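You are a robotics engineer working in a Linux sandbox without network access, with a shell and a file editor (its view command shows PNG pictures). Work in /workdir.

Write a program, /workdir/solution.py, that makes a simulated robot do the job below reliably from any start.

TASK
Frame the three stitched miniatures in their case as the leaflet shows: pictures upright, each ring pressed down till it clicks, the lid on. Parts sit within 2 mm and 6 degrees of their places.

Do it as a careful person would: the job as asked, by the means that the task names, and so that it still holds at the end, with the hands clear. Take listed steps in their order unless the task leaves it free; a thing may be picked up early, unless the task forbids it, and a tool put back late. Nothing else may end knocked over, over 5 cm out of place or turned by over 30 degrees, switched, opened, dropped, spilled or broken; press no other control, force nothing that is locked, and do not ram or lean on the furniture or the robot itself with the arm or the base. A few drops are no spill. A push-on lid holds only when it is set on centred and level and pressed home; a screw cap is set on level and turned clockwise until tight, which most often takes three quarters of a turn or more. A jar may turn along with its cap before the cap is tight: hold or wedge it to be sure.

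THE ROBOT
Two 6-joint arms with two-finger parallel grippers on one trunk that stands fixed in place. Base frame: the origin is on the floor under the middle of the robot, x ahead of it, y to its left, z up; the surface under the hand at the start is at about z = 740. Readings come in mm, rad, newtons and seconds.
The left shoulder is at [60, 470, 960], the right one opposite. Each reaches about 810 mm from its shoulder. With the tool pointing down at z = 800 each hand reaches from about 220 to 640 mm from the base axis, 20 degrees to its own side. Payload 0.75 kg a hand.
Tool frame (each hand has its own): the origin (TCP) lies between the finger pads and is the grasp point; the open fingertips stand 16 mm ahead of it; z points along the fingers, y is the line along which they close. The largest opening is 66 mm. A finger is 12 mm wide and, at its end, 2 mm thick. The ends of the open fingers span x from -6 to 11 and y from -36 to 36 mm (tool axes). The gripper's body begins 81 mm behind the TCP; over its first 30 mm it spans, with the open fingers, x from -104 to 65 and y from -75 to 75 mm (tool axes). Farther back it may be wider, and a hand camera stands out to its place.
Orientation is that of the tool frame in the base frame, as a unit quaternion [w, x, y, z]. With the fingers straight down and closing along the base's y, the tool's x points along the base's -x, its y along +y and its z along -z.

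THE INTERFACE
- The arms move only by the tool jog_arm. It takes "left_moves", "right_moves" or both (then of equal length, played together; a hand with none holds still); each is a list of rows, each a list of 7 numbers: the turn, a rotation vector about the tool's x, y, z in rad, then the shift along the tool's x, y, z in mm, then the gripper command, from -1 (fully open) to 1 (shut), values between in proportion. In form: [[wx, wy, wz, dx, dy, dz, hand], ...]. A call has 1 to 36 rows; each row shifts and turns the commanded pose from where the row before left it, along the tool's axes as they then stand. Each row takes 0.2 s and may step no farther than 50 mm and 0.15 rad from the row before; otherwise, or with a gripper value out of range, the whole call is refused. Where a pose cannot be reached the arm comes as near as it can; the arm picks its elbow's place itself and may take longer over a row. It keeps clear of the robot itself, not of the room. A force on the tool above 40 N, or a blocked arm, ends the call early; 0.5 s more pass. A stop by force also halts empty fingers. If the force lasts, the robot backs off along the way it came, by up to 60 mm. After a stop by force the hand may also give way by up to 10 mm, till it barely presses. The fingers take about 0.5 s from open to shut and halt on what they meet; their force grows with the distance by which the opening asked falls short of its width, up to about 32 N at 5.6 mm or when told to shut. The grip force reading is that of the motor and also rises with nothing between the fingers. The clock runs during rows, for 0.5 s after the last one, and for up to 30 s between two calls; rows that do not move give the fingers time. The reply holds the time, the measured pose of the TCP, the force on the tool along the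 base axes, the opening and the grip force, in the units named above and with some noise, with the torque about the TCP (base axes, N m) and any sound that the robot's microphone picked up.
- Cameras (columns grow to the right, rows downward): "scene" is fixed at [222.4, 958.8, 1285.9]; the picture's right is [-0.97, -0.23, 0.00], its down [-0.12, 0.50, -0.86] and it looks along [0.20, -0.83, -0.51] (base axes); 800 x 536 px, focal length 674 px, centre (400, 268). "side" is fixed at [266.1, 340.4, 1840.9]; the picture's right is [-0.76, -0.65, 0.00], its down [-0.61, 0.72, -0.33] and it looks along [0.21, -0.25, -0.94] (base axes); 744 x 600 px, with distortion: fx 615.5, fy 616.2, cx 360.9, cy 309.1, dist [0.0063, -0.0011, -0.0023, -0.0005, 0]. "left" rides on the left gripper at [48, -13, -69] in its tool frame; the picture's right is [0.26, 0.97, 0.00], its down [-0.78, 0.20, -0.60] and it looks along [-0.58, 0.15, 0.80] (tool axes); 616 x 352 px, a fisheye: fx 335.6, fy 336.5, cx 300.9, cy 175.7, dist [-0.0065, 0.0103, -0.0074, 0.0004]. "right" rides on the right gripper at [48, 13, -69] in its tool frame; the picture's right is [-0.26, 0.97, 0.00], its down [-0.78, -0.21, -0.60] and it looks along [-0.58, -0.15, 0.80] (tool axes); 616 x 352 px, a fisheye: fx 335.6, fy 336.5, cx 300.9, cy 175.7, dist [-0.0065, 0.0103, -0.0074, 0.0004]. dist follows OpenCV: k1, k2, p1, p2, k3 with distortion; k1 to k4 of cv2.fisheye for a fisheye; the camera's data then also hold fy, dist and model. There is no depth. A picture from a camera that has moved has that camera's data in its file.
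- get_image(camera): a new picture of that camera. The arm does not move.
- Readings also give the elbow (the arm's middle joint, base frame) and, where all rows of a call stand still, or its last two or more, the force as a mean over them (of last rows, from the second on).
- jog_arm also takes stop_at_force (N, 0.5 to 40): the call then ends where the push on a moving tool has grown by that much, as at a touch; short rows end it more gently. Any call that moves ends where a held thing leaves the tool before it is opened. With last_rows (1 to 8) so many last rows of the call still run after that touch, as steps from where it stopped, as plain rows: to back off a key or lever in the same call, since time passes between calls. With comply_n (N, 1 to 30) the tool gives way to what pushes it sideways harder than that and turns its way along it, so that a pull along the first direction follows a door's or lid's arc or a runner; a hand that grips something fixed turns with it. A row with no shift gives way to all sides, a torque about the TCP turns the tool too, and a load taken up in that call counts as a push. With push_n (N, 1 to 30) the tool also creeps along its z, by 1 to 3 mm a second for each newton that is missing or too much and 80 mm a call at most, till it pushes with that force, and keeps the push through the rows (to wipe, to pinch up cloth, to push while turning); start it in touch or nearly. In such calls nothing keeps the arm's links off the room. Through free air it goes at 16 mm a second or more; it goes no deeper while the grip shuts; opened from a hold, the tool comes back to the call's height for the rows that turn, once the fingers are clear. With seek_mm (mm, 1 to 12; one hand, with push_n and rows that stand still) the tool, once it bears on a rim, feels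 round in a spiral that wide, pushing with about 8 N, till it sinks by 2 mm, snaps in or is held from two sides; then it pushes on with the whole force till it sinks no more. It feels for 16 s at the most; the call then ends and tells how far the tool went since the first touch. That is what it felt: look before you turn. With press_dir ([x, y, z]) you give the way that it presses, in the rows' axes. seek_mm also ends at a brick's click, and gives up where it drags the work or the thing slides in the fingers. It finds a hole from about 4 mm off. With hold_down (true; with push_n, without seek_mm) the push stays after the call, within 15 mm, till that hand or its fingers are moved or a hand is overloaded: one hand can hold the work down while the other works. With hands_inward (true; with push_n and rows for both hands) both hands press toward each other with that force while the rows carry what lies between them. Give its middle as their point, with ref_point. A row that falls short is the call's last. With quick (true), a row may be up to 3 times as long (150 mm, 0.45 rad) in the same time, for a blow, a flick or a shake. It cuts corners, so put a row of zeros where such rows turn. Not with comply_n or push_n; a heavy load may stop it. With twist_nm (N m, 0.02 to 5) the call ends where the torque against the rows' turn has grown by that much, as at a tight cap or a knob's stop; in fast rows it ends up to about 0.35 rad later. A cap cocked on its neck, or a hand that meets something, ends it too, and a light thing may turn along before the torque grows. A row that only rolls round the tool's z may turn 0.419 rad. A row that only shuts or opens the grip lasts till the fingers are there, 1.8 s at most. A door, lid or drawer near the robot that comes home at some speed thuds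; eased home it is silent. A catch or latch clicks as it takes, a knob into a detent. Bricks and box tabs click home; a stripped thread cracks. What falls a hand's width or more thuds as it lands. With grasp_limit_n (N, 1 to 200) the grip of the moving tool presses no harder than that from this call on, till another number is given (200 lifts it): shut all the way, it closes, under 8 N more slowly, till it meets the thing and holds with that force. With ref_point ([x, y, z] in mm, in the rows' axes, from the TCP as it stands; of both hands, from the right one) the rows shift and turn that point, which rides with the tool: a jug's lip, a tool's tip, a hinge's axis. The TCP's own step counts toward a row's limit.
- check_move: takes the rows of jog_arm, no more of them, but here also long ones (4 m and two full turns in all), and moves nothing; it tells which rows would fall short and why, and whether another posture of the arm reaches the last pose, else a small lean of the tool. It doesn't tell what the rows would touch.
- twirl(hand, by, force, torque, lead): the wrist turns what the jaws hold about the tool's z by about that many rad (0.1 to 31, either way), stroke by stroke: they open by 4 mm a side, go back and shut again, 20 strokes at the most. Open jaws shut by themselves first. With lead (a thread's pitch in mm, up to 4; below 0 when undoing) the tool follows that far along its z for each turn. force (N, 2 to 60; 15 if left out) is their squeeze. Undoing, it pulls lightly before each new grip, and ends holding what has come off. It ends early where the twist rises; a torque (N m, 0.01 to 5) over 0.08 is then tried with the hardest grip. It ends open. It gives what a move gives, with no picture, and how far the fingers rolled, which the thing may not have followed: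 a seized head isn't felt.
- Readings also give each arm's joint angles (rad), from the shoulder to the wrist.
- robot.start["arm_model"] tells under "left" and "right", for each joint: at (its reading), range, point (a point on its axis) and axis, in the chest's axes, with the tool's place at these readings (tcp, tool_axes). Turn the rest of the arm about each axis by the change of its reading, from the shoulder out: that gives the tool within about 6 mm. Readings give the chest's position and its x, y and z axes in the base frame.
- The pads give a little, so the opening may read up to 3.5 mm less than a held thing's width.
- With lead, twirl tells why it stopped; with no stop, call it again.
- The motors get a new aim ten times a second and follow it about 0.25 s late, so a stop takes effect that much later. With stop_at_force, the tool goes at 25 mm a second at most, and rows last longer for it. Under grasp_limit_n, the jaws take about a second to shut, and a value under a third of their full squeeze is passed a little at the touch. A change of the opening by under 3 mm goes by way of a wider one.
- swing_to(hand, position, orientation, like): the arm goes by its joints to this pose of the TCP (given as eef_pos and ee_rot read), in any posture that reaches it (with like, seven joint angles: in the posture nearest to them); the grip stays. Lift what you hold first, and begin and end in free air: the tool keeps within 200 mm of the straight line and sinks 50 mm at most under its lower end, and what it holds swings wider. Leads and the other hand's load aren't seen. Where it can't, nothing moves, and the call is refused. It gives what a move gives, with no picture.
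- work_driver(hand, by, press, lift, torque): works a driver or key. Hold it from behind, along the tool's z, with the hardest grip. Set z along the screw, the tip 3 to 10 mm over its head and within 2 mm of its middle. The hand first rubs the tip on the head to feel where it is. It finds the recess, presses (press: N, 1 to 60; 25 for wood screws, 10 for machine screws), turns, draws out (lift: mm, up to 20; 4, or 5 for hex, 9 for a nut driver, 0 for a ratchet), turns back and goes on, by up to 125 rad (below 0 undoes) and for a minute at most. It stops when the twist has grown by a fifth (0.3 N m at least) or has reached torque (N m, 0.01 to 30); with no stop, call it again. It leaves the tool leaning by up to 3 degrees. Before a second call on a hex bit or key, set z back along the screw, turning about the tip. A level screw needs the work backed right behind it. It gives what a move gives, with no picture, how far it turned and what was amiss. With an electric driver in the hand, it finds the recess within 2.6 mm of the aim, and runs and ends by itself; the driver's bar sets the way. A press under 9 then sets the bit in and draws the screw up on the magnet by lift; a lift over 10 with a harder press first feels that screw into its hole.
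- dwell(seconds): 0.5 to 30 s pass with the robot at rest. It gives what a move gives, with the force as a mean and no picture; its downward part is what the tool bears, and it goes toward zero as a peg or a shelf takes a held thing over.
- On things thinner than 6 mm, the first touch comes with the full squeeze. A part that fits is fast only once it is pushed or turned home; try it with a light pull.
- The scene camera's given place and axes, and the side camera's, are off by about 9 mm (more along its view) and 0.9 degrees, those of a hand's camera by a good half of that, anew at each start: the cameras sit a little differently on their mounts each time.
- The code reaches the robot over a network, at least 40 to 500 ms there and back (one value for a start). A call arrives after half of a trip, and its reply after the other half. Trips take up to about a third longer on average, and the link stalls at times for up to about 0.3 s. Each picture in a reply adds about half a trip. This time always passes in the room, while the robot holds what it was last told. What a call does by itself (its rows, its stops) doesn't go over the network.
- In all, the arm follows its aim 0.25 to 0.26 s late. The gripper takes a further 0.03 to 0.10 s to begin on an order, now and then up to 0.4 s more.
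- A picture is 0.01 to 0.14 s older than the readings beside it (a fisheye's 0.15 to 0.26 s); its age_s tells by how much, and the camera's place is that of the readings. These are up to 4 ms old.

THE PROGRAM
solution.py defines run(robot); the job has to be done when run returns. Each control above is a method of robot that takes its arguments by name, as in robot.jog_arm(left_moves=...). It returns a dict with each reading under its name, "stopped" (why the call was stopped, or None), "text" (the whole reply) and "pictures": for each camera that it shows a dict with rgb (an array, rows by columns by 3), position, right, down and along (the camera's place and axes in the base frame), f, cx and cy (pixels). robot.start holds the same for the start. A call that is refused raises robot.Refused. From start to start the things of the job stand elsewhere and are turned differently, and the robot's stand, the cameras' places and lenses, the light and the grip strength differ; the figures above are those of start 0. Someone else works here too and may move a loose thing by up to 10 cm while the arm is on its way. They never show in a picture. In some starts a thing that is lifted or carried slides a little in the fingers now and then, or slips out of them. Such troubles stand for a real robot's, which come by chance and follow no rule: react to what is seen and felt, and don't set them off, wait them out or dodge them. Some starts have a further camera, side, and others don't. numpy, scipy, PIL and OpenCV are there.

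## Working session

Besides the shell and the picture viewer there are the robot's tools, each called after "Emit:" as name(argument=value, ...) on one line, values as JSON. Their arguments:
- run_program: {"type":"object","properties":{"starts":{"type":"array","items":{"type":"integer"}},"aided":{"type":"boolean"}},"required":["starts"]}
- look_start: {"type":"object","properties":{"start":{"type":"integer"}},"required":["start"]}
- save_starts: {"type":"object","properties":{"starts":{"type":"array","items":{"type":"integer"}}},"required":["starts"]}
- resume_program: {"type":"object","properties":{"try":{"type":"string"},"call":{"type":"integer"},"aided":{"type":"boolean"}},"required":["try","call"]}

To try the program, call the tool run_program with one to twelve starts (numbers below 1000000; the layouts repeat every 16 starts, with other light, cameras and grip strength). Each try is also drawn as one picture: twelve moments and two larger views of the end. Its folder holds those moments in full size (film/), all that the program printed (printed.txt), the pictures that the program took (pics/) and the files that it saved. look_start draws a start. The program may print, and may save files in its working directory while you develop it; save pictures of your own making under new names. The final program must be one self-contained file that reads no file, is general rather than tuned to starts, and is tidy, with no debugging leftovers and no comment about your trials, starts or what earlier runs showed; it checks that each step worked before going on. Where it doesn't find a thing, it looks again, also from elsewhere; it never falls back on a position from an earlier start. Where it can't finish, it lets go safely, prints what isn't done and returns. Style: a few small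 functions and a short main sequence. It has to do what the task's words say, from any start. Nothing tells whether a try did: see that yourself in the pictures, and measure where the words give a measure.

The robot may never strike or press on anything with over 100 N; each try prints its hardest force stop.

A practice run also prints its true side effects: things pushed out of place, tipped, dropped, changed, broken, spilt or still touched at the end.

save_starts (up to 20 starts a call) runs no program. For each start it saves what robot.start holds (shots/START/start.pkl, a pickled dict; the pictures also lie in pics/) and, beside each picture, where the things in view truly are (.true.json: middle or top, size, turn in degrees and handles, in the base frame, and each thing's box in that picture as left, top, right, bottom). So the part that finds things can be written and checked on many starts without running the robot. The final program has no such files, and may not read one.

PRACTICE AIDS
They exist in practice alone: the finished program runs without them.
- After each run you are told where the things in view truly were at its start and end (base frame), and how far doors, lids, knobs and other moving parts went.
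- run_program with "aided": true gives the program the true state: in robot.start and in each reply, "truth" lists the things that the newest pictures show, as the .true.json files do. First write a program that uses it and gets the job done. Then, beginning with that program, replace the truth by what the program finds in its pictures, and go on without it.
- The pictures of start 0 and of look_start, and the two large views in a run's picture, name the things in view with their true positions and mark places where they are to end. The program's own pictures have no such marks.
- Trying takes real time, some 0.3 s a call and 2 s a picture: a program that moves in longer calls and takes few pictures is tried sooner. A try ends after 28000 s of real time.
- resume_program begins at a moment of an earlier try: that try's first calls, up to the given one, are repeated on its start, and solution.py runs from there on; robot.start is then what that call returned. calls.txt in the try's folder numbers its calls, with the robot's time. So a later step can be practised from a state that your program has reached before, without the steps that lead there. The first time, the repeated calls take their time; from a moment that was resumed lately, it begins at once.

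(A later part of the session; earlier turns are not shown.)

```bash
cd /workdir; sed -n 420,900p solution.py
```

```text
    def __init__(self, shape):
        super().__init__(shape, POCKET_FLOOR + FRAME_HEIGHT, 9, 2.7)
        self.window, self.has_to_click, self.motif = self.inner.half, True, np.zeros((0, 6))

    def edges(self, eye):
        return super().edges(eye) if self.has_to_click else self.upper_edges(eye)

    def upper_edges(self, eye):
        near = facing(np.vstack([self.inner.edges(self.height), self.outline.edges(0)]), eye)
        return np.vstack([self.outline.edges(self.height), near, self.motif])

    def join(self):
        """Once it has clicked, it is one thing with its miniature and its back."""
        miniature, self.base, self.has_to_click = self.base, None, False
        self.pose = self.pose @ turn(z=yaw_of(inv(self.pose) @ miniature.pose))
        self.motif = moved(inv(self.home) @ miniature.home, miniature.motif)
        self.ways, self.depth = miniature.ways, miniature.base.depth


class Miniature(Part):
    kind = "miniature"

    def __init__(self, shape, name, ways):
        home = shift(*POCKETS[shape].middle, POCKET_FLOOR + BACK_FLOOR)
        super().__init__(name, Outline(*SHAPES[shape]).grown(-5), 13, home, 3, ways, 5.5)
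        self.motif = moved(shift(z=13.2), np.vstack(MOTIFS[name]))

    def edges(self, eye):
        """The stitching and the silhouette, which runs over the rounded shoulder or the foot."""
        if self.face_down:
            return super().edges(eye)
        foot, wide, high = self.outline.edges(0), 2.3, 2.7
        out, up = np.cross(foot[:, 3:], [0, 0, 1]), np.array([0, 0, 1])
        core = foot[:, :3] - wide * out + (self.height - high) * up
        u, v = ((eye - core) * out).sum(1, keepdims=True) / wide, (eye - core)[:, 2:] / high
        angle = np.arctan2(-u, v) - 1 / np.hypot(u, v)
        shoulder = core + wide * np.cos(angle) * out + high * np.sin(angle) * up
        return np.vstack([np.c_[np.where(angle > 0, shoulder, foot[:, :3]), foot[:, 3:]], self.motif])


class Lid(Part):
    """The glazed lid. Its wooden edges show only faintly against the table."""
    kind, least_score = "lid", 0.32

    def __init__(self):
        super().__init__("lid", BASE, 28.5, shift(z=BASE_TOP), VELVET_TOP - BASE_TOP, 2, 35)
        self.handle, self.inner = Outline(7.7, 7.7, 2), BASE.grown(-5.75)
        self.window = self.inner.half

    def edges(self, eye):
        return np.vstack([super().edges(eye), self.inner.hollow(self.height, 0, eye), self.handle.edges(48.5, 24)])

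    def colour_fits(self, view, at):
        knob = view.colours(apply(at, self.handle.grown(-3.7).edges(48, 12)[:, :3]))
        return np.median(knob @ [1, 0, 1]) > 0.4

    def surface(self, points):
        return np.where(self.handle.grown(20).holds(points), 49, super().surface(points) + 3)


def kit():
    """The parts, in the order of the leaflet."""
    backs = [Frame(shape) for shape in SHAPES]
    miniatures = [Miniature("oval", "posy", 1), Miniature("round", "moon", 1), Miniature("square", "sampler", 4)]
    rings = [Ring(shape) for shape in SHAPES]
    for back, miniature, ring in zip(backs, miniatures, rings):
        miniature.base, ring.base = back, miniature
    return [*backs, *miniatures, *rings, Lid()]


def ground(points, parts=()):
    """The height of whatever lies highest at each point."""
    z = np.full(points.shape[:-1], TABLE)
    for outlines, top in (([BOARD], 0), (TABS, 5), ([BASE], BASE_TOP), ([VELVET], VELVET_TOP),
                          (POCKETS.values(), POCKET_FLOOR)):
        z[np.any([outline.holds(points) for outline in outlines], 0)] = top
    z = np.where(LEAFLET.holds(points), TABLE + 1.75 * (points[..., 0] - 225), z)
    for part in parts:
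        local = (points[..., :2] - part.pose[:2, 3]) @ turn(z=yaw_of(part.pose))[:2, :2]
        z = np.maximum(z, part.surface(local) + local @ part.pose[2, :2] + part.pose[2, 3])
    return z


def resting_poses(part, spot, others):
    """The ways in which a part can lie near a spot: flat, or tipped over an edge or another part."""
    poses, nudges = [], ((0, 0, 0), (7, 0, 36), (-7, 0, 72), (0, 7, 108), (0, -7, 144))
    for below, (*nudge, yaw) in product(([other for other in others if other.done], others), nudges):
        points = apply(turn(z=yaw * DEG), part.underside())
        heights = ground(points + [*np.add(spot[:2], nudge), 0], below)
        a, b, z = linprog([0, 0, 1], -points - [0, 0, 1], -heights, bounds=(None, None)).x
        at = pose(*spot[:2], z, np.arctan(b), -np.arctan(a), 0)
        if all(norm((at[2] - other[2]) * [25, 25, 0, 1]) > 2 for other in poses):
            poses.append(at)
    return poses


# ---------------------------------------------------------------- the arms

UPPER_ARM, FOREARM, HAND = (59.6, 0, 300), 300, 199.7
TIP = shift(3.9, 0, 16.35)                  # between the fingertips, in the tool's frame
JOINT_LOW = np.array([-1.6, -1.0, 0.45, -1.6, 0.2, -3.0])
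JOINT_HIGH = np.array([1.6, 1.215, 2.75, 1.6, 2.05, 3.0])
SAG = np.array([-0.5, -21, -5, 0, -2.5, -1]) / 1000       # what an aim has to lead a joint by,
FRICTION = np.array([2.5, 15, 3.5, 2.5, 1.5, 2.5]) / 1000   # and further by this along its motion
RUN_UP = np.array([5, -12, -15, -14, 15, 10]) / 1000
TRAVEL_HEIGHT = 85
STAND_FRONT, STAND_TOP = 126, -118          # what the hand keeps clear of, in the shoulder's frame
BODY = np.array([[x, y, z] for x, z, wide in (
    (17, -20, 51), (-15, -20, 51), (30, -46, 64), (-28, -55, 64), (25, -79, 75), (-25, -79, 75),
    (42, -63, 25), (58, -72, 25), (68, -86, 25), (-65, -110, 24), (-104, -98, 24), (-118, -125, 24),
) for y in np.linspace(-wide, wide, wide // 7)])    # outmost points of the hand, in the tool's frame


def forward(q):
    """The tool's pose in the shoulder's frame."""
    return (turn(z=q[0]) @ turn(y=q[1]) @ pose(*UPPER_ARM, 0, q[2], 0) @ pose(0, 0, FOREARM, 0, 0, q[3])
            @ turn(y=q[4]) @ pose(0, 0, HAND, 0, 0, q[5]))


def inverse(tool):
    """The joint angles for one or many poses of the tool in the shoulder's frame."""
    x, y, z = (tool[..., :3, 3] - HAND * tool[..., :3, 2]).T
    upper, crook = norm(UPPER_ARM), np.arctan2(UPPER_ARM[0], UPPER_ARM[2])
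    bend = np.arccos(np.clip((x * x + y * y + z * z - upper ** 2 - FOREARM ** 2) / (2 * upper * FOREARM), -1, 1))
    waist = np.arctan2(y, x)
    pitch = np.arctan2(np.hypot(x, y), z) - np.arctan2(np.sin(bend), upper / FOREARM + np.cos(bend))
    m = Rotation.from_euler("ZY", np.stack([waist, pitch + bend], -1)).inv().as_matrix() @ tool[..., :3, :3]
    return np.stack([waist, pitch - crook, bend + crook, np.arctan2(m[..., 1, 2], m[..., 0, 2]),
                     np.arccos(np.clip(m[..., 2, 2], -1, 1)), np.arctan2(m[..., 2, 1], -m[..., 2, 0])], -1)


def pointing(heading, lean):
    """The tool's turn with the fingers down, leaning toward a heading."""
    return turn(z=heading) @ turn(y=np.pi - lean)


def finger_bodies(width):
    """Convex bodies that cover the fingers, in the tool's frame."""
    blade = [[8.8, 0, 16.4], [-1, 0, 16.4], [8.8, 2.2, 16.4], [20.4, 5.1, -41.5], [20.4, 27.4, -41.5],
             [-29, 7.8, -61], [1, 34, -61]]
    root = [[x, y, z] for y in (5.5, 31) for x, z in ((19, -37), (28, -46), (32, -53), (32, -63), (-29, -63))]
    shares = np.linspace(0, 1, 5)[:, None, None, None]
    for body, side in product((blade, root), (-1, 1)):
        corners = (np.array(body) + [0, width / 2, 0]) * [1, side, 1]
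        yield (corners[:, None] * shares + corners * (1 - shares)).reshape(-1, 3)


def finger_edges(width, eye):
    """The fingers' silhouette, in the tool's frame."""
    edges = []
    for side in (-1, 1):
        near, far, back, near_root, back_root, far_root = (np.array([
            [8.8, 0, 16.35], [-1, 0, 16.35], [8.8, 2.2, 16.35],
            [20.4, 5.1, -41.5], [20.4, 27.4, -41.5], [-22, 5.8, -41.5]]) + [0, width / 2, 0]) * [1, side, 1]
        edges.append(line(back, 0.3 * back + 0.7 * back_root, 1.7))
        if width / 2 - side * eye[1] > 10:
            edges += [line(near, far, 1)[1:-1], line(far, far_root, 1.5)]
        elif width / 2 - side * eye[1] < -3:
            edges.append(line(near, near_root))
    return np.vstack(edges)


class Arm:
    """One arm and its camera. It learns from the case where its joints truly stand."""

    def __init__(self, robot, side):
        self.robot, self.side, self.sign = robot, side, 1 if side == "left" else -1
        self.shoulder = shift(60, 470 * self.sign, 960)
        self.stated_mount = (shift(48.1, -12.6 * self.sign, -69.1)
                             @ turn(z=np.pi / 2 - 0.2595 * self.sign) @ turn(x=-0.6387))
        self.mount, self.mount_gaps = self.stated_mount, []
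        self.errors, self.sightings, self.snaps, self.pops = np.zeros(15), [], 0, 0
        self.errors[:3] = self.shoulder[:3, 3] - [500, 0, 740 - TABLE]
        self.take_readings(robot.start)
        self.aim, self.opening, self.lead = self.read, 66, np.zeros(6)
        self.course, self.trim, self.mat_colour = inverse(self.read), np.zeros(6), 0

    def take_readings(self, reply):
        w, x, y, z = reply[self.side + "_ee_rot"]
        tool = pose(*reply[self.side + "_eef_pos"], *Rotation.from_quat([x, y, z, w]).as_rotvec())
        self.read, self.width = inv(self.shoulder) @ tool, reply[self.side + "_width"]
        self.force, self.angles = reply[self.side + "_force"], reply[self.side + "_joint angles"]
        self.snaps += "snap" in reply["text"] or "click" in reply["text"]
        self.pops += "pop" in reply["text"]

    @staticmethod
    def true_pose(q, errors):
        """errors: the shoulder's place, the joints' offsets and the hand's skew."""
        return pose(*errors[:3]) @ forward(q + errors[3:9]) @ pose(*errors[9:])

    @property
    def tool(self):
        return self.true_pose(inverse(self.read), self.errors)

    def joints_for(self, tool):
        return inverse(pose(*-self.errors[:3]) @ tool @ inv(pose(*self.errors[9:]))) - self.errors[3:9]

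    def strain(self, tool, bend=0):
        """Zero for an easy pose; it rises toward the joints' limits, and as the elbow falls short of a bend."""
        q = self.joints_for(tool)
        room = (np.minimum(q - JOINT_LOW, JOINT_HIGH - q) / [1, 0.14, 0.14, 0.5, 0.3, 0.4]).min(-1)
        stretch = np.maximum(bend - q[..., 2], 0) / 0.3
        hand = carried(turn(z=-self.errors[3]) @ pose(*-self.errors[:3]) @ tool, BODY)
        free = ((hand[..., 0] > STAND_FRONT) | (hand[..., 2] > STAND_TOP)).all(-1)
        return np.where(free & (room > 0.2), np.maximum(1 - room, 0) ** 2 + stretch ** 2, np.inf)

    def bearing(self, spot):
        """The heading and the distance from the shoulder to a spot."""
        x, y = np.asarray(spot)[:2] - self.errors[:2]
        return np.arctan2(y, x), np.hypot(x, y)

    def send(self, aims):
        """Aims the joints at each of these angles in turn."""
        rows = []
        for q in aims:
            aim = forward(np.clip(q, JOINT_LOW, JOINT_HIGH))
            step = vector_of(inv(self.aim) @ aim)
            for left in range(int(max(norm(step[:3]) / 49, norm(step[3:]) / 0.148)) + 1, 0, -1):
                step = vector_of(inv(self.aim) @ aim) / left
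                way, swing = step[:3].round(1).tolist(), step[3:].round(4).tolist()
                rows.append([*swing, *way, float(1 - self.opening / 33)])
                self.aim = self.aim @ pose(*way, *swing)
        for first in range(0, len(rows), 36):
            if trouble := self.jog(rows[first:first + 36]):
                self.aim = self.read
                raise Setback(trouble)

    def jog(self, rows):
        """Plays the rows. Returns what went wrong, if anything."""
        try:
            reply = self.robot.jog_arm(**{self.side + "_moves": rows})
        except self.robot.Refused as refusal:
            return f"a move was refused: {refusal}"
        self.take_readings(reply)
        return reply["stopped"] or "out of reach" in reply["text"] and "a pose was out of reach"

    def anchor(self):
        """Gives the robot the aim outright, since rows only tell steps and a stop may shift it."""
        aim = self.shoulder @ self.aim
        with suppress(self.robot.Refused):
            self.take_readings(self.robot.swing_to(
                hand=self.side, position=aim[:3, 3].tolist(), like=list(self.angles),
                orientation=np.roll(Rotation.from_matrix(aim[:3, :3]).as_quat(), 1).tolist()))

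    def follow(self, path, start=None):
        """Goes through these joint angles, leading each joint by its sag and friction."""
        aims, self.course = [], inverse(self.read) if start is None else start
        for q in path:
            self.lead = np.clip(self.lead + (q - self.course) / 0.003, -1, 1)
            aims.append(q + SAG + self.trim + FRICTION * self.lead)
            self.course = q
        self.send(aims + aims[-1:])

    def nudge(self, held, ways):
        """Takes what it holds through small moves (x, y, z, yaw), sparing the sticky elbow."""
        q, free = inverse(self.read), np.eye(6)[[0, 1, 3, 4, 5]] / 1000
        start, ends = self.tool @ held, [self.true_pose(q + step, self.errors) @ held for step in free]
        slopes = np.array([[*(end - start)[:3, 3], *vector_of(end @ inv(start))[3:] * [25, 25, 50]] for end in ends])
        steps = np.linalg.solve(slopes @ slopes.T + 0.01 ** 2 * np.eye(5), slopes[:, [0, 1, 2, 5]]).T @ free
        self.follow(self.course + np.array(ways) * [1, 1, 1, 50] @ steps, self.course)

    def between(self, start, end, pace):
        """Joint angles along a straight line, pace mm apart, with the wrist rolling evenly."""
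        first, last = self.joints_for(start), self.joints_for(end)
        swing = Rotation.align_vectors([end[:3, 2]], [start[:3, 2]])[0].as_rotvec()
        way = end[:3, 3] - start[:3, 3]
        count = int(max(norm(way) / pace, abs(last - first).max() / 0.13)) + 1
        for share in np.arange(1, count + 1) / count:
            q = self.joints_for(pose(*share * way) @ start @ turn(*share * swing @ start[:3, :3]))
            yield np.r_[q[:5], first[5] + share * (last[5] - first[5])]

    def move(self, *targets, pace=30):
        self.follow([q for ends in zip((self.tool, *targets), targets) for q in self.between(*ends, pace)])

    def travel(self, target, height=TRAVEL_HEIGHT):
        """Goes up, across and down, with the fingertips at least at this height in between."""
        ends = [shift(z=max(0, height - (at @ TIP)[2, 3])) @ at for at in (self.tool, target)]
        self.move(*ends, target)

    def settle(self, target, close_enough):
        """Comes to the target from the same side again and again, till it stops close enough.

        The wrist keeps the fingers from swinging sideways, where they would meet a part.
        """
        goal = self.joints_for(target)
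        start = forward(goal + RUN_UP)
        sideways = (inv(forward(goal) @ TIP) @ start @ TIP)[1, 3] / (HAND + TIP[2, 3])
        run_up = inverse(start @ shift(z=-HAND) @ turn(x=sideways) @ shift(z=HAND)) - goal
        for count in range(8):
            self.follow([goal + share * run_up for share in (0.5, 1, 1, 0.5, 0)])
            if count and (self.tool - target)[2, 3] > 7:
                raise Setback("something is in the way of the hand")
            self.trim = np.clip(self.trim + (goal - inverse(self.read)) / (count + 1.5), -0.02, 0.02)
            if close_enough():
                break

    def park(self):
        home = shift(*self.errors[:2] + [250, 0], 200) @ pointing(0, 0)
        if norm(self.tool[:3, 3] - home[:3, 3]) > 40:
            self.travel(home)

    def grip(self, opening):
        self.opening = min(opening, 66)
        self.send([inverse(self.aim)] * 3)

    def picture(self):
        """A new picture. Its camera's place tells the tool's pose more finely than the readings do."""
        picture = self.robot.get_image(camera=self.side)["pictures"][self.side]
        axes = Rotation.from_matrix(np.c_[picture["right"], picture["down"], picture["along"]])
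        tool = inv(self.shoulder) @ pose(*picture["position"], *axes.as_rotvec()) @ inv(self.stated_mount)
        self.mount_gaps.append(vector_of(inv(tool) @ self.read))
        self.read = tool @ pose(*np.median(self.mount_gaps, 0))
        return picture

    def look(self):
        view = View(self.picture(), self.tool @ self.mount)
        view.white = self.mat_colour
        view = view.without(apply(self.tool, body) for body in finger_bodies(self.width))
        return view

    def learn_mount(self):
        """Finds how the camera sits on the hand, from the fingers at several openings."""
        fits = []
        for opening in (38, 47, 56, 66):
            self.grip(opening)
            view = View(self.picture(), self.stated_mount)
            view.faint = 0.12
            guesses = [shift(*by) for by in product(range(-12, 13, 3), repeat=3)] + [fit.pose for fit in fits]
            fits.append(view.find(partial(finger_edges, self.width), guesses, (6, 6, 6, 0.4, 0.4, 0.4), 4, 8))
        self.mount = inv(pose(*np.median([vector_of(fit.pose) for fit in fits], 0))) @ self.stated_mount

    def learn_joints(self, view, fit):
        """Adds a sighting of the case, and fits the arm's errors to all of them."""
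        seen = inv(fit.pose) @ view.camera @ inv(self.mount)
        doubt = inv(fit.firmness) + np.diag([0.3] * 3 + [0.1 * DEG] * 3) ** 2
        self.sightings.append((inverse(self.read), inv(seen), np.linalg.cholesky(inv(doubt)).T))
        spread = [300, 300, 5, 0.3, 0.03, 0.03, 0.04, 0.04, 0.06, 1, 1, 1, 0.007, 0.007, 0.007]

        def misses(errors):
            return np.concatenate([errors * (np.arange(15) > 2) / spread] + [
                weight @ vector_of(self.true_pose(q, errors) @ back) for q, back, weight in self.sightings])
        self.errors = least_squares(misses, self.errors, x_scale=spread,
                                    loss="soft_l1" if len(self.sightings) > 3 else "linear").x


# ---------------------------------------------------------------- looking

NOT_SEEN = "it is not to be seen"
FAR_RIGHT = (0, -5000, 0)       # a search outward from here sweeps the table from right to left


def plane(xs, ys, z, gap=2):
    x, y = np.mgrid[xs[0]:xs[1]:gap, ys[0]:ys[1]:gap]
    return np.stack([x, y, 0.0 * x + z], -1)


def clearance(tools, points, parts=()):
    """How high the lowest of these points of the tool stands over what lies below it."""
    places = carried(tools, points)
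    return (places[..., 2] - ground(places, parts)).min(-1)


def look_at(arm, spot, distance, swing=0, lean=0, roll=0):
    """Takes a picture with the spot above the fingers, from as near to that stance as may be."""
    tools = []
    for further, more in sorted(product(range(0, 300, 30), range(0, 45, 6)), key=lambda o: o[0] + 4 * o[1]):
        tool = pointing(arm.bearing(spot)[0] + swing * DEG, min(lean + more, 45) * DEG) @ turn(z=roll * DEG)
        sight = apply(tool @ arm.mount, unit(np.array([0, -0.22, 1])) * (distance + further))
        tools.append(shift(*spot - sight) @ tool)
    tools = np.array(tools)
    fine = (arm.strain(tools) < 0.3) & (clearance(tools, BODY) > 72) & ((tools @ TIP)[:, 2, 3] > 68)
    if not fine.any():
        raise Setback("there is no way to look there")
    arm.travel(tools[fine.argmax()])
    return arm.look()


def spot_case(view, parts=()):
    """Fits the case where the view shows the most of its red velvet."""
    grid = plane((-170, 190), (-350, 350), VELVET_TOP)
    red = view.colours(grid) @ [0, 1, -1]
    red = cv2.blur(np.where(view.shows(view.pixels(grid)), red, np.median(red)), (104, 38))
    x, y, _ = grid.reshape(-1, 3)[red.argmax()]
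    guesses = [pose(x, y, z, 0, 0, yaw * DEG) for yaw in range(-30, 31, 3) for z in (-15, 0, 15)]
    fit = view.find(partial(filled_case_edges, parts), guesses + [np.eye(4)], (30, 30, 20, 4, 4, 4), 24, 6)
    fit = view.find(partial(board_edges, parts), [fit.pose], (30, 30, 20, 4, 4, 4), 0)
    return fit


def calibrate(arm):
    """Finds the case, then learns the arm's errors by looking at it in many postures."""
    arm.anchor()
    arm.learn_mount()
    for y, distance in product((0, 150, -150), (340, 280)):
        view = look_at(arm, np.array([0, y, 0]), distance, lean=5)
        fit = spot_case(view)
        if fit.score > 0.4:
            arm.learn_joints(view, fit)
            mat = apply(fit.pose, plane((-110, 190), (-300, 300), 0, 10))
            arm.mat_colour = np.median(view.colours(mat[view.shows(view.pixels(mat))]), 0)
            break
    else:
        raise Setback("the case is not to be seen")
    for distance, swing, lean, roll in ((250, 0, 0, 0), (220, 50, 20, 45), (220, -50, 20, -45), (190, 0, 30, 0),
                                        (200, 0, 10, 80), (170, 0, 5, 35), (170, 0, 5, -35), (200, 0, 10, -80)):
        with suppress(Setback):
            view = look_at(arm, np.array([0, 30 * arm.sign, VELVET_TOP]), distance, swing, lean, roll)
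            guesses = [turn(z=yaw * DEG) for yaw in (-2, 0, 2)]
            fit = view.find(partial(board_edges, ()), guesses, (15, 15, 15, 3, 3, 3), 24)
            if fit.score > 0.35:
                arm.learn_joints(view, fit)
    if len(arm.sightings) < 4:
        raise Setback(f"the {arm.side} hand sees the case too badly")
    arm.park()


def round_spots(view, z, radii, least):
    """Places at height z that have edges on all sides, at a distance between the radii."""
    grid = plane((-290, 250), (-620, 620), z, 1.5)
    pixels = view.pixels(grid)
    near = view.shows(pixels) & (unit(view.eye - grid)[..., 2] > 0.55)
    maps, reach = np.minimum(edge_maps(sample(view.image, pixels), 0.9), 0.5) * near, round(radii[1] / 1.5)
    sides = []
    for k in range(24):
        kernel = np.zeros((2 * reach + 1,) * 2, np.uint8)
        way = np.array([np.cos(k * np.pi / 12), np.sin(k * np.pi / 12)]) / 1.5
        cv2.line(kernel, *[np.round(reach + r * way).astype(int) for r in radii], 1)
        sides.append(cv2.dilate(maps[k % 12], kernel, borderValue=0))
    closed = cv2.GaussianBlur(2 * np.mean(sides, 0), (0, 0), reach / 10)
    peaks = (closed == cv2.dilate(closed, np.ones((21, 21)))) & (closed > least) & (ground(grid) < 20)
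    return grid[peaks][np.argsort(-closed[peaks])]


def fit_lying(view, part, spot, others):
    """Fits a part that lies near a spot, turned any way."""
    guesses = [rest @ turn(z=yaw) for rest in resting_poses(part, spot, others) for yaw in part.yaws()]
    reach = 2 * round(7 * view.focal[0] / norm(view.eye - spot))
    return view.find(part.edges, guesses, (15, 15, 1.5, 3, 3, 20), reach)


def fallen_pose(views, part, spot):
    """Where two of the views agree that a part lies near a spot, at whatever height and slant."""
    slants = [turn(x, y) for x, y in product(np.arange(-3, 4) / 4, repeat=2) if np.hypot(x, y) < 0.8]
    slants += [turn(z=heading * DEG) @ turn(x=np.pi / 2) for heading in range(0, 360, 15)]
    guesses = [shift(*spot[:2], z) @ slant @ turn(z=yaw)
               for z, slant, yaw in product((4, 16, 28), slants, part.yaws()[::2])]
    leeway, poses = (30, 30, 15, 10, 10, 20), []
    for view in views:
        rough = view.find(part.edges, filter(view.overlooks, guesses), leeway, 40, 20).pose
        fit = view.find(part.edges, [rough @ turn(z=yaw) for yaw in part.yaws()], leeway, 4)
        if fit.score > part.least_score + 0.1 and view.overlooks(fit.pose) and part.looks_right(view, fit.pose):
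            poses.append(fit.pose)
    for a, b in combinations(poses, 2):
        apart, askew = (a - b) @ [0, 0, part.height / 2, 1], np.cross(a[:3, 2], b[:3, 2])
        if np.hypot(norm(apart), 25 * norm(askew)) < 3:
            return a
    return None


class Bench:
    """The arms, and what is known of the parts."""

    def __init__(self, robot):
        self.arms, self.parts = [Arm(robot, "left"), Arm(robot, "right")], kit()
        self.jolted = False     # whether a mishap may have shifted what is in the case

    def others(self, part=None):
        return [other for other in self.parts if other is not part and other.pose is not None]

    def placed(self):
        return [part for part in self.parts if part.done]

    def doubt(self):
        """Has the uppermost part in each pocket looked at again."""
        self.jolted = False
        for part in (ring for ring in self.parts if ring.kind == "ring"):
            while part.base and not part.near_home():
                part = part.base
            part.done = False

    def use(self, arm):
```

```bash
cd /workdir; sed -n 900,1416p solution.py
```

```text
    def use(self, arm):
        """Takes the other arm out of its way."""
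        for other in self.arms:
            if other is not arm:
                other.park()
        return arm

    def nearest_arm(self, spot):
        return min(self.arms, key=lambda arm: arm.bearing(spot)[1])

    def look_at(self, spot, distance, **stance):
        return look_at(self.use(self.nearest_arm(spot)), np.asarray(spot), distance, **stance)

    def follow_case(self):
        """Looks whether the case has been moved, and if so takes the frame of reference along."""
        fit = spot_case(self.look_at((0, 0, VELVET_TOP), 280, lean=5), self.placed())
        yaw = yaw_of(fit.pose)
        if fit.score > 0.45 and norm([*fit.pose[:2, 3], 100 * yaw]) > 3:
            for arm in self.arms:
                arm.errors[:3] = apply(turn(z=-yaw) @ shift(*-fit.pose[:2, 3]), arm.errors[:3])
                arm.errors[3] -= yaw

    def identify(self, view, spot, parts):
        """The parts that may lie at a spot, with their fits; the likeliest comes first."""
        fits = [(fit_lying(view, part, spot, self.others(part)), part) for part in parts]
        fits = [(fit, part) for fit, part in fits if fit.score > 0.4 and part.looks_right(view, fit.pose)]
        fits.sort(key=lambda pair: -pair[0].score)
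        return fits

    def close_view(self, spot, part, **stance):
        return self.look_at(spot, 230 if part.kind == "lid" else 175, lean=4, **stance)

    def examine(self, view, spot, parts):
        """Notes which of the parts a close view shows at a spot."""
        for fit, part in self.identify(view, spot, parts)[:1]:
            on_other_parts = fit.pose[2, 3] > VELVET_TOP + 1
            if fit.score > (Part.least_score if on_other_parts else part.least_score) + 0.07:
                part.pose = fit.pose

    def loose(self, lid):
        return [part for part in self.parts if not part.done and (part.kind == "lid") == lid]

    def take_stock(self, view):
        """Notes the parts that a view shows, looking closer where it leaves a doubt."""
        for z, radii, parts in ((44, (6, 12), self.loose(True)), (6, (17, 31), self.loose(False))):
            for spot in round_spots(view, z, radii, 0.88):
                known = [other.pose[:3, 3] + [0, 0, 6] for other in self.others()]
                sight = unit(spot - view.eye)
                if all(part.pose is not None for part in parts) or any(
                        norm(np.cross(place - view.eye, sight)) < 27 for place in known):
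                    continue
                fits = self.identify(view, spot, parts)
                if fits and fits[0][0].score > max([0.5] + [fit.score for fit, _ in fits[1:]]) + 0.1:
                    fits[0][1].pose = fits[0][0].pose
                elif fits and fits[0][0].score > 0.48:
                    self.examine(self.close_view(spot, parts[0]), spot, parts)

    def search(self, wanted, near):
        """Looks over the board and the table, outward from a spot, till the parts are found."""
        for xs, ys, distance, swing in (((-150, 0, 140), range(-440, 441, 176), 270, 0),
                                        ((-235, -105, 25, 155), range(-480, 481, 137), 220, 25)):
            for spot in sorted(product(xs, ys, [0]), key=lambda spot: norm(np.subtract(spot, near))):
                if all(part.pose is not None for part in wanted):
                    return
                with suppress(Setback):
                    view = self.look_at(spot, distance, swing=swing, lean=-6)
                    self.take_stock(view)

    def revisit(self, part, last):
        """Looks for a part where it was last, from up to three sides."""
        spot, views = apply(last, [0, 0, 6]), []
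        for roll in (0, 75, -75):
            views.append(self.close_view(spot, part, roll=roll))
            fit = views[-1].find(part.upper_edges, [last], (5, 5, 4, 5, 5, 6), 16)
            if fit.score > 0.68 and BASE.holds(spot) and part.looks_right(views[-1], fit.pose):
                part.pose = fit.pose
            else:
                self.examine(views[-1], spot, self.loose(part.kind == "lid"))
            if part.pose is not None:
                return
        part.pose = fallen_pose(views, part, spot)

    def find(self, part):
        """Makes sure where a part lies now: where it was, flat elsewhere, or aslant close by.

        A back or a miniature that is not found is looked for by its other side the next time.
        """
        last, part.pose = shift() if part.pose is None else part.pose, None
        around = [shift(*last[:2, 3] + by, BASE_TOP) for by in sorted(product(range(-76, 77, 38), repeat=2), key=norm)]
        for look in (partial(self.revisit, part, last), partial(self.search, [part], last[:3, 3]),
                     *(partial(self.revisit, part, at) for at in around)):
            with suppress(Setback):
                look()
            if part.pose is not None:
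                return
        part.pose, part.face_down = last, part.kind in ("back", "miniature") and not part.face_down
        raise Setback(NOT_SEEN)


# ---------------------------------------------------------------- choosing a grip

Plan = namedtuple("Plan", "cost arm grip goal")
NO_PLAN = Plan(99, None, None, None)
STEADY_BEND = 1.15      # an arm with a straighter elbow stops less exactly


@cache
def grips(part):
    """The tool's poses, in a part's frame, for pinching its sides, and how awkward each is."""
    heading, lean = np.array(list(product(range(0, 360, 15), [*range(-30, 40, 5), *range(40, 53, 3)]))).T * DEG
    poses = [shift(z=part.pinch + 2.3 * abs(np.sin(b))) @ pointing(a, b)
             @ inv(TIP @ shift(1.1 + np.clip(13 * b, -3.5, 3.5))) for a, b in zip(heading, lean)]
    oblong = np.ptp(part.handle.half) * np.sin(heading) ** 2
    if part.handle.power == 2 and not oblong.any():
        askew = 0.3 * (part.kind == "lid") * np.sin(heading) ** 2
    else:
        askew = (4 + 1.6 * oblong) * np.sqrt(abs(np.sin(2 * heading)))
    return np.array(poses), (lean / np.where(lean < 0, 0.4, 0.6)) ** 2 + askew


def span(part, grip):
    """A part's width between the fingers."""
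    return 2 / norm(unit(grip[:2, 1]) / part.handle.half, part.handle.power)


def crowding(tools, width, others):
    """By how much the open hand, in these poses, lacks room."""
    fingers = np.array([[x, side * (width / 2 + out), z] for x in (-2, 10) for side in (-1, 1)
                        for out, z in ((3, 16.4), (9, 16.4), (13, 8), (20, -8))])
    return sum(np.maximum(0.5 - clearance(tools, fingers, others), 0)
               + np.maximum(11 - clearance(tools, BODY, others), 0) / 2)


def best_plan(bench, part, start, goals, limit=20):
    """The arm and the grip that take a part from start to one of the goals most easily."""
    (held, awkward), plans = grips(part), []
    failures = sum(abs(start @ held - tool)[:, :3, :3].max((1, 2)) < 0.3 for tool in part.grips_tried)
    awkward = awkward * (2 if BASE.holds(goals[0][:3, 3]) else 1) + 0.7 * failures
    for arm in bench.arms:
        taking = awkward + arm.strain(start @ held, STEADY_BEND - 0.1)
        can = taking < limit
        for goal in goals if can.any() else ():
            costs = taking[can] + arm.strain(goal @ held[can], STEADY_BEND)
            plans += [Plan(cost, arm, grip, goal) for cost, grip in zip(costs, held[can])]
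    best = NO_PLAN
    for plan in sorted(plans, key=lambda plan: plan.cost):
        if plan.cost >= min(best.cost, limit):
            break
        tools = np.array([start, shift(z=2.5) @ plan.goal]) @ plan.grip
        cost = plan.cost + crowding(tools, span(part, plan.grip), bench.others(part))
        best = min(best, plan._replace(cost=cost), key=lambda plan: plan.cost)
    return best


def turned(at, ways):
    return [at @ turn(z=2 * np.pi * k / ways) for k in range(ways)]


def stopovers(bench, part):
    """Free, level poses in which a part can be put down on its way; the handiest come first."""
    start, home, room = part.pose[:3, 3], part.home[:3, 3], np.vstack([part.underside(), part.underside(9)])

    def detour(spot):
        stretch = max(bench.nearest_arm(end).bearing(spot)[1] for end in (start, home))
        return 4 * max(stretch, 560) + norm(start[:2] - spot) + norm(home[:2] - spot)
    for spot in sorted(product((-185, -165, -87, -40, 20, 85), range(-440, 441, 40)), key=detour):
        for at in turned(shift(*spot), 8):
            heights = ground(apply(at, room), bench.others(part))
            if np.ptp(heights) == 0 and heights[0] <= 0:
                yield shift(z=heights[0]) @ at


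def choose_plan(bench, part):
    """Straight to its home; or to a stopover, for another grip or hand or to clear the case."""
    homes = turned(part.home, min(part.ways, 12))
    plan = best_plan(bench, part, part.pose, homes)
    plan = plan._replace(cost=plan.cost + 6 * bench.jolted)
    for rank, stop in enumerate(stopovers(bench, part)):
        toll = 1.4 + 0.02 * rank
        if toll >= plan.cost:
            break
        first = best_plan(bench, part, part.pose, [stop], plan.cost - toll)
        cost = toll + first.cost + best_plan(bench, part, stop, homes, plan.cost - toll - first.cost).cost
        plan = min(plan, first._replace(cost=cost), key=lambda plan: plan.cost)
    if plan.cost > 15:
        raise Setback("no hand can get at it")
    return plan


def turning_plans(bench, part):
    """Two plans: to stand a part on its edge, then to take it from its other side and lay it down."""
    on_edge, pairs = pose(0, 0, part.outline.half[1], np.pi / 2, 0, 0), []
    for stop in islice((stop for stop in stopovers(bench, part) if MAT.holds(stop[:3, 3])), 120):
        first = best_plan(bench, part, part.pose, turned(stop @ on_edge, 2))
        if first.arm:
            pairs.append((first, best_plan(bench, part, first.goal @ part.other_side, turned(stop, 8))))
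    first, second = min(pairs, key=lambda pair: pair[0].cost + pair[1].cost, default=(NO_PLAN, NO_PLAN))
    if first.cost + second.cost > 20:
        raise Setback("no hand can turn it over")
    return first, second


# ---------------------------------------------------------------- handling a part

SHOULDER = np.eye(6)[1]
WIGGLE_DOWN = [[0.7, 0, -0.5, 0], [0, 0.7, -1, 0], [-0.7, 0, -1.5, 0], [0, -0.7, -2, 0], [0, 0, -2, 0]]


def sight(arm, view, part, guesses, reach, sunk=False):
    """Fits a part that is close to the hand; it may have swivelled between the fingertips."""
    model, tip = part.upper_edges if sunk else part.edges, arm.tool @ TIP
    for angles in ((0, -5, 5), range(-24, 25, 6)):
        swivelled = [tip @ turn(y=angle * DEG) @ inv(tip) @ at for at in guesses for angle in angles]
        fit = view.find(model, swivelled, (5, 5, 3, 4, 4, 4), reach, len(angles))
        if fit.score > 0.7:
            break
    if fit.score < part.least_score:
        raise Setback("it is not where it should be")
    part.pose = fit.pose
    return fit.pose


def sight_flat(view, part, case):
    """Corrects the pose of a part that should lie flat in the case. Tells whether it may do so."""
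    level, centred = (shift(*at[:2, 3], part.home[2, 3]) @ turn(z=yaw_of(part.pose)) for at in (part.pose, part.home))
    fit = view.find(part.upper_edges, [case @ level, case @ centred], (1, 1, 0.05, 0.05, 0.05, 1), 4)
    part.pose = inv(case) @ fit.pose if fit.score > 0.5 else level
    return fit.score > 0.35 or fit.length < 45


def sight_case(bench, view):
    """The case's pose in a view."""
    model = partial(filled_case_edges, bench.placed())
    fit = view.find(model, [np.eye(4)], (2.5, 2.5, 1.2, 0.5, 0.5, 0.7), 20)
    if fit.score < 0.4:
        raise Setback("the case is not where it was")
    return fit.pose


def pick(bench, plan, part):
    """Takes hold of a part, checking its place in the fingers before they close."""
    arm, width = bench.use(plan.arm), span(part, plan.grip)

    def close_enough(slack=1, axes=3):
        miss = (inv(part.pose) @ arm.tool @ TIP - plan.grip @ TIP)[:3, 3]
        return all(abs(miss / [1.3, 1.3, 0.6 + 0.1 * (part.height - 8)])[:axes] < slack)
    part.grips_tried.append(part.pose @ plan.grip)
    arm.anchor()
    arm.opening = min(max(width + 13, 40), 66)
    arm.travel(part.pose @ plan.grip @ shift(z=-32))
    sight(arm, arm.look(), part, [part.pose], 24)
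    arm.settle(shift(z=15) @ part.pose @ plan.grip, partial(close_enough, 2, 2))
    sight(arm, arm.look(), part, [part.pose], 10)
    for slack in (1.5, 1.5, 2, 2.5):
        arm.settle(part.pose @ plan.grip, close_enough)
        sight(arm, arm.look(), part, [part.pose], 10)
        if close_enough(slack):
            break
    else:
        raise Setback("the fingers do not get round it")
    arm.grip(0)
    held = inv(arm.tool) @ part.pose
    if abs(arm.width + 1.5 - width) > 5:
        let_go(arm)
        raise Setback("the fingers missed it")
    arm.move(shift(z=15) @ arm.tool, pace=8)
    part.pose = arm.tool @ held
    sight(arm, arm.look(), part, [part.pose], 16)


def carry(bench, arm, part, goal):
    """Takes a held part to a pose, no higher than what lies on the way demands."""
    held = inv(arm.tool) @ part.pose
    load = np.vstack([BODY, apply(held, part.underside()), apply(held, part.underside(10))])
    for height in range(10, 130, 6):
        ends = [shift(z=max(0, height - at[2, 3])) @ at @ inv(held) for at in (part.pose, goal)]
        tools = np.array([arm.true_pose(q, arm.errors) for q in arm.between(*ends, 10)])
        if clearance(tools, load, bench.others(part)).min() > 11.5:
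            break
    try:
        arm.move(*ends, goal @ inv(held), pace=20)
    finally:
        part.pose = arm.tool @ held


def let_go(arm):
    """Eases off, opens the fingers and draws them up."""
    arm.lead = np.zeros(6)
    arm.follow([inverse(arm.read)])
    arm.grip(arm.width + 12)
    arm.move(shift(z=8) @ arm.tool, shift(z=8) @ arm.tool @ shift(z=-22), pace=8)
    arm.grip(66)


def set_down(bench, arm, part, goal):
    """Puts a held part down outside the case."""
    carry(bench, arm, part, shift(z=12) @ goal)
    with suppress(Setback):
        sight(arm, arm.look(), part, [part.pose], 16)
    arm.move(shift(z=-2) @ goal @ inv(part.pose) @ arm.tool, pace=4)
    part.pose = goal
    let_go(arm)


def turn_over(bench, part):
    """Rights a part that has landed face down."""
    try:
        for plan, side in zip(turning_plans(bench, part), (np.eye(4), part.other_side)):
            part.pose = part.pose @ side
            pick(bench, plan, part)
            set_down(bench, plan.arm, part, plan.goal)
    finally:
        part.face_down = False


class Seating:
    """Brings a held part home, going by pictures that show both."""

    def __init__(self, bench, plan, part):
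        self.bench, self.arm, self.part, self.home = bench, plan.arm, part, plan.goal
        self.held, self.goal = inv(plan.arm.tool) @ part.pose, plan.goal

    def measure(self):
        arm, part, view = self.arm, self.part, self.arm.look()
        sunk = self.miss()[2] < part.depth
        self.held = inv(arm.tool) @ sight(arm, view, part, [arm.tool @ self.held], 16, sunk)
        view = view.without(part.bodies())
        case = sight_case(self.bench, view)
        if part.base and not sight_flat(view, part.base, case) and self.miss()[2] > part.depth + 1.5:
            part.base.done = False
            raise Setback(f"the {part.base.name} does not lie ready for it")
        self.goal = case @ (part.base.offset() if part.base else np.eye(4)) @ self.home

    def miss(self):
        """The part's shift and turn from its home."""
        at = self.arm.tool @ self.held
        return np.r_[(at - self.goal)[:3, 3], vector_of(at @ inv(self.goal))[3:]]

    def is_in(self):
        """Whether it has sunk on all sides, or has begun to sink and is free to drop."""
        aside, up, depth = norm(self.miss()[:2]), self.miss()[2], self.part.depth
        rim = self.part.outline.edges(0)
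        offsets = apply(inv(self.goal) @ self.arm.tool @ self.held, rim[:, :3]) - rim[:, :3]
        high = offsets[:, 2] > 0.8 * depth
        if not high.any():
            return aside < 2.5
        if self.part.kind == "back":
            overhang = (offsets * np.cross(rim[:, 3:], [0, 0, 1])).sum(1)
            return aside < 1.5 and up < depth + 0.5 and overhang[high].max() < 0.3
        return aside < 0.4 and up < 0.8 * depth and offsets[:, 2].max() < depth

    def line_up(self):
        """Holds it just over its home, so that lowering the shoulder alone takes it in."""
        arm = self.arm
        for slack in (0.45, 0.6, 0.9):
            entry = shift(z=self.part.depth) @ self.goal
            if arm.strain(entry @ inv(self.held), STEADY_BEND) > 4:
                raise Setback("it has slipped in the fingers")
            hover = arm.true_pose(arm.joints_for(entry @ inv(self.held)) - 0.007 * SHOULDER, arm.errors)
            fall = (hover @ self.held - entry)[:3, 3]

            def close_enough(more=0):
                miss = self.miss()[:3] - [0, 0, self.part.depth]
                return norm(miss - fall * miss[2] / fall[2]) < slack + more and 0.7 - more < miss[2] < 8 + more
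            arm.settle(hover, close_enough)
            self.measure()
            if close_enough(0.3):
                break
        if not close_enough(3):
            raise Setback("it does not get over its home")
        return 0.007 * SHOULDER * (self.miss()[2] - self.part.depth + 0.5) / fall[2]

    def enter(self):
        """Lowers it lightly; where it catches on the rim, slides it toward the middle."""
        arm, down = self.arm, self.line_up()
        arm.lead *= SHOULDER
        arm.follow(inverse(arm.read) + np.outer([0.3, 0.6, 1], down))
        arm.nudge(self.held, np.outer([0.5, 1], [0, 0, -2, 0]))
        self.measure()
        for _ in range(4):
            if self.is_in():
                break
            x, y, _, _, _, yaw = -self.miss()
            way, shares = unit(np.array([x, y])), np.linspace(0, 1, 17)[1:]
            arm.nudge(self.held, np.outer(shares, [x + 0.7 * way[0], y + 0.7 * way[1], -0.7, yaw])
                      + np.outer(np.sin(4 * np.pi * shares), [-0.8 * way[1], 0.8 * way[0], 0, 0]))
            self.measure()
        return self.is_in()

    def press(self):
        """Lowers it the rest of the way, and presses a ring or the lid home."""
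        arm, part = self.arm, self.part
        force = 25 if part.has_to_click else 12 if part.kind == "lid" else 0
        arm.nudge(self.held, np.outer(np.linspace(0.2, 1, 5), [0, 0, -self.miss()[2], 0]))
        for _ in range(12 if force else 0):
            if arm.snaps or arm.force[2] > force:
                break
            arm.nudge(self.held, WIGGLE_DOWN)


def seat(bench, plan, part):
    """Takes a held part to its home, works it in and lets go."""
    arm = plan.arm
    carry(bench, arm, part, shift(z=part.depth + 12) @ plan.goal)
    seating = Seating(bench, plan, part)
    try:
        seating.measure()
        if not any(seating.enter() for _ in range(3)):
            raise Setback("it does not go in")
        seating.press()
    finally:
        part.pose = arm.tool @ seating.held
        if arm.snaps and part.has_to_click:
            part.join()
    let_go(arm)


def lies_right(bench, arm, view, part):
    """Whether a view shows a part flat in its home and turned the right way."""
    home = part.nearest_home()
    sight(arm, view, part, [part.pose, home], 12, True)
    case = sight_case(bench, view.without(part.bodies()))
    part.pose = inv(case) @ part.pose
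    miss = inv(home) @ part.pose
    if norm(miss[:2, 3]) > 3 or not -3 < part.highest(miss) < 1.3 + part.height / 13:
        return False
    seen = sight_flat(view, part, case)
    miss = inv(home) @ part.pose
    return seen and norm(miss[:2, 3]) < 1.8 and abs(yaw_of(miss)) < 3.2 * DEG


def is_home(bench, part):
    """Whether two views out of three, from different sides, show that a part lies right."""
    spot, votes = part.home[:3, 3], []
    for roll in (0, 70, -70) if part.near_home() and not part.has_to_click else ():
        if votes not in ([True] * 2, [False] * 2):
            votes.append(lies_right(bench, bench.nearest_arm(spot), bench.close_view(spot, part, roll=roll), part))
    return sum(votes) >= 2


def advance(bench, part):
    """Takes a part to its home, or to a stopover on the way. Tells whether it is home."""
    bench.find(part)
    if is_home(bench, part):
        return True
    if bench.jolted and not part.over_case():
        bench.doubt()
        return False
    if part.face_down:
        turn_over(bench, part)
        return False
    plan = choose_plan(bench, part)
    plan.arm.snaps = 0
    pick(bench, plan, part)
    if not BASE.holds(plan.goal[:3, 3]):
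        set_down(bench, plan.arm, part, plan.goal)
        part.grips_tried.clear()
        return False
    seat(bench, plan, part)
    part.face_down = part.has_to_click      # a ring looks the same either way up, but clicks only one way
    return lies_right(bench, plan.arm, plan.arm.look(), part) and not part.has_to_click


def recover(bench, part):
    """Lays aside what a hand still holds, frees the hands and looks after the case."""
    bench.jolted |= part.over_case(20)
    for arm in bench.arms:
        with suppress(Setback):
            if arm.opening == 0 and arm.width > 8:
                grip, stops = inv(part.pose) @ arm.tool, np.array([*stopovers(bench, part), part.home])
                costs = arm.strain(stops @ grip, STEADY_BEND) + 0.02 * np.arange(len(stops))
                costs += np.maximum(11 - clearance(stops @ grip, BODY, bench.others(part)), 0)
                set_down(bench, arm, part, stops[costs.argmin()])
        with suppress(Setback):
            if arm.opening == 0 or (arm.tool @ TIP)[2, 3] < 65 and arm.opening < 66:
                let_go(arm)
    with suppress(Setback):
        bench.follow_case()


def put_in(bench, parts):
    """Works on the first of the parts that is not seen to be home, till all of them are."""
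    troubles = {part: [] for part in parts}
    while part := next((part for part in parts if not part.done), None):
        if len(troubles[part]) == 20 or troubles[part].count(NOT_SEEN) == 3:
            raise Setback(f"{part.name}: {troubles[part][-1]}")
        try:
            part.done = advance(bench, part)
            if not part.done:
                troubles[part].append("it does not lie right")
        except Setback as setback:
            troubles[part].append(str(setback))
            recover(bench, part)


# ---------------------------------------------------------------- the job

def run(robot):
    bench = Bench(robot)
    try:
        for arm in bench.arms:
            arm.park()
        for arm in bench.arms:
            calibrate(arm)
        bench.search(bench.parts, near=FAR_RIGHT)
        put_in(bench, bench.loose(lid=False))
        bench.doubt()
        put_in(bench, bench.parts)
        print("The three miniatures are framed and the lid is on.")
    except Setback as setback:
        missing = ", ".join(part.name for part in bench.parts if not part.done)
        print(f"Stopped ({setback}). Not seen to be in place: {missing}.")
    if any(arm.pops for arm in bench.arms):
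        print("A ring was heard to pop off, and may not have clicked in again.")
    for arm in bench.arms:
        with suppress(Setback):
            arm.park()
```

```bash
cd /workdir; ls runs/031_start7023 | head -20; head -20 runs/031_start7023/calls.txt | cut -c1-300; echo ...; tail -5 runs/031_start7023/calls.txt | cut -c1-300; cat runs/031_start7023/printed.txt; echo; cat runs/03[01]_start*/calls.txt | sed -E 's/[-0-9.]+//g' | cut -c1-160 | sort | uniq -c | sort -rn | head -30
```

```text
calls.txt
film
film.png
pics
printed.txt
solution.py
1 3.9 s jog_arm
2 7.4 s jog_arm
3 8.3 s swing_to
4 9.9 s jog_arm
5 10.1 s get_image
6 12.6 s jog_arm
7 12.9 s get_image
8 15.5 s jog_arm
9 15.7 s get_image
10 18.4 s jog_arm
11 18.6 s get_image
12 24.2 s jog_arm
13 24.4 s get_image
14 27.1 s jog_arm
15 27.3 s get_image
16 29.8 s jog_arm
17 29.9 s get_image
18 32.7 s jog_arm
19 33.0 s get_image
20 36.1 s jog_arm
...
669 1269.9 s jog_arm
670 1271.9 s jog_arm
671 1273.5 s jog_arm
672 1273.7 s get_image
673 1278.5 s jog_arm
The three miniatures are framed and the lid is on.

   9268   s jog_arm
   4451   s get_image
    379   s swing_to
```

View /workdir/runs/031_start7023/film.png

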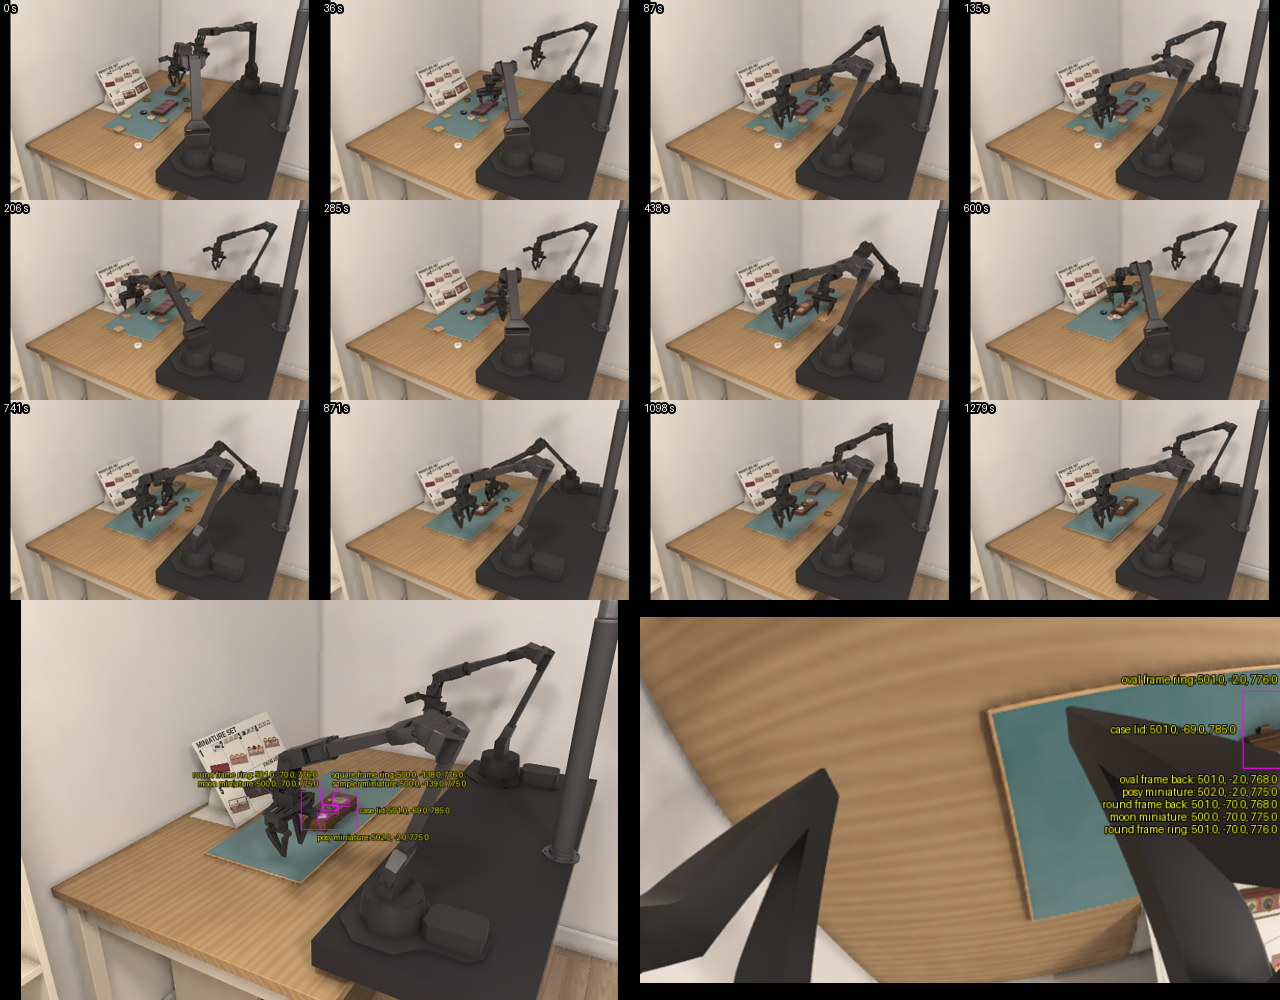

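```bash
cd /workdir; ls runs/031_start7023/pics | head; ls runs/031_start7023/pics | wc -l; f=$(ls runs/031_start7023/pics/*.json | sed -n 40p); echo $f; cat $f; ls runs/031_start7023/pics | tail -4; ls runs/031_start7023/film
```

```text
000_left.json
000_left.png
000_right.json
000_right.png
000_scene.json
000_scene.png
000_side.json
000_side.png
006_left.json
006_left.png
426
runs/031_start7023/pics/100_right.json
{"position": [276.4, -200.9, 1015.3], "right": [-0.5303, 0.8446, -0.0735], "down": [0.7128, 0.4911, 0.5006], "along": [0.459, 0.2131, -0.8625], "f": 335.6, "cx": 300.9, "cy": 175.7, "fy": 336.5, "dist": [-0.0065, 0.0103, -0.0074, 0.0004], "model": "fisheye", "age_s": 0.162}721_right.json
721_right.png
731_right.json
731_right.png
00_0s.png
01_36s.png
02_87s.png
03_135s.png
04_206s.png
05_285s.png
06_438s.png
07_600s.png
08_741s.png
09_871s.png
10_1098s.png
11_1279s.png
```

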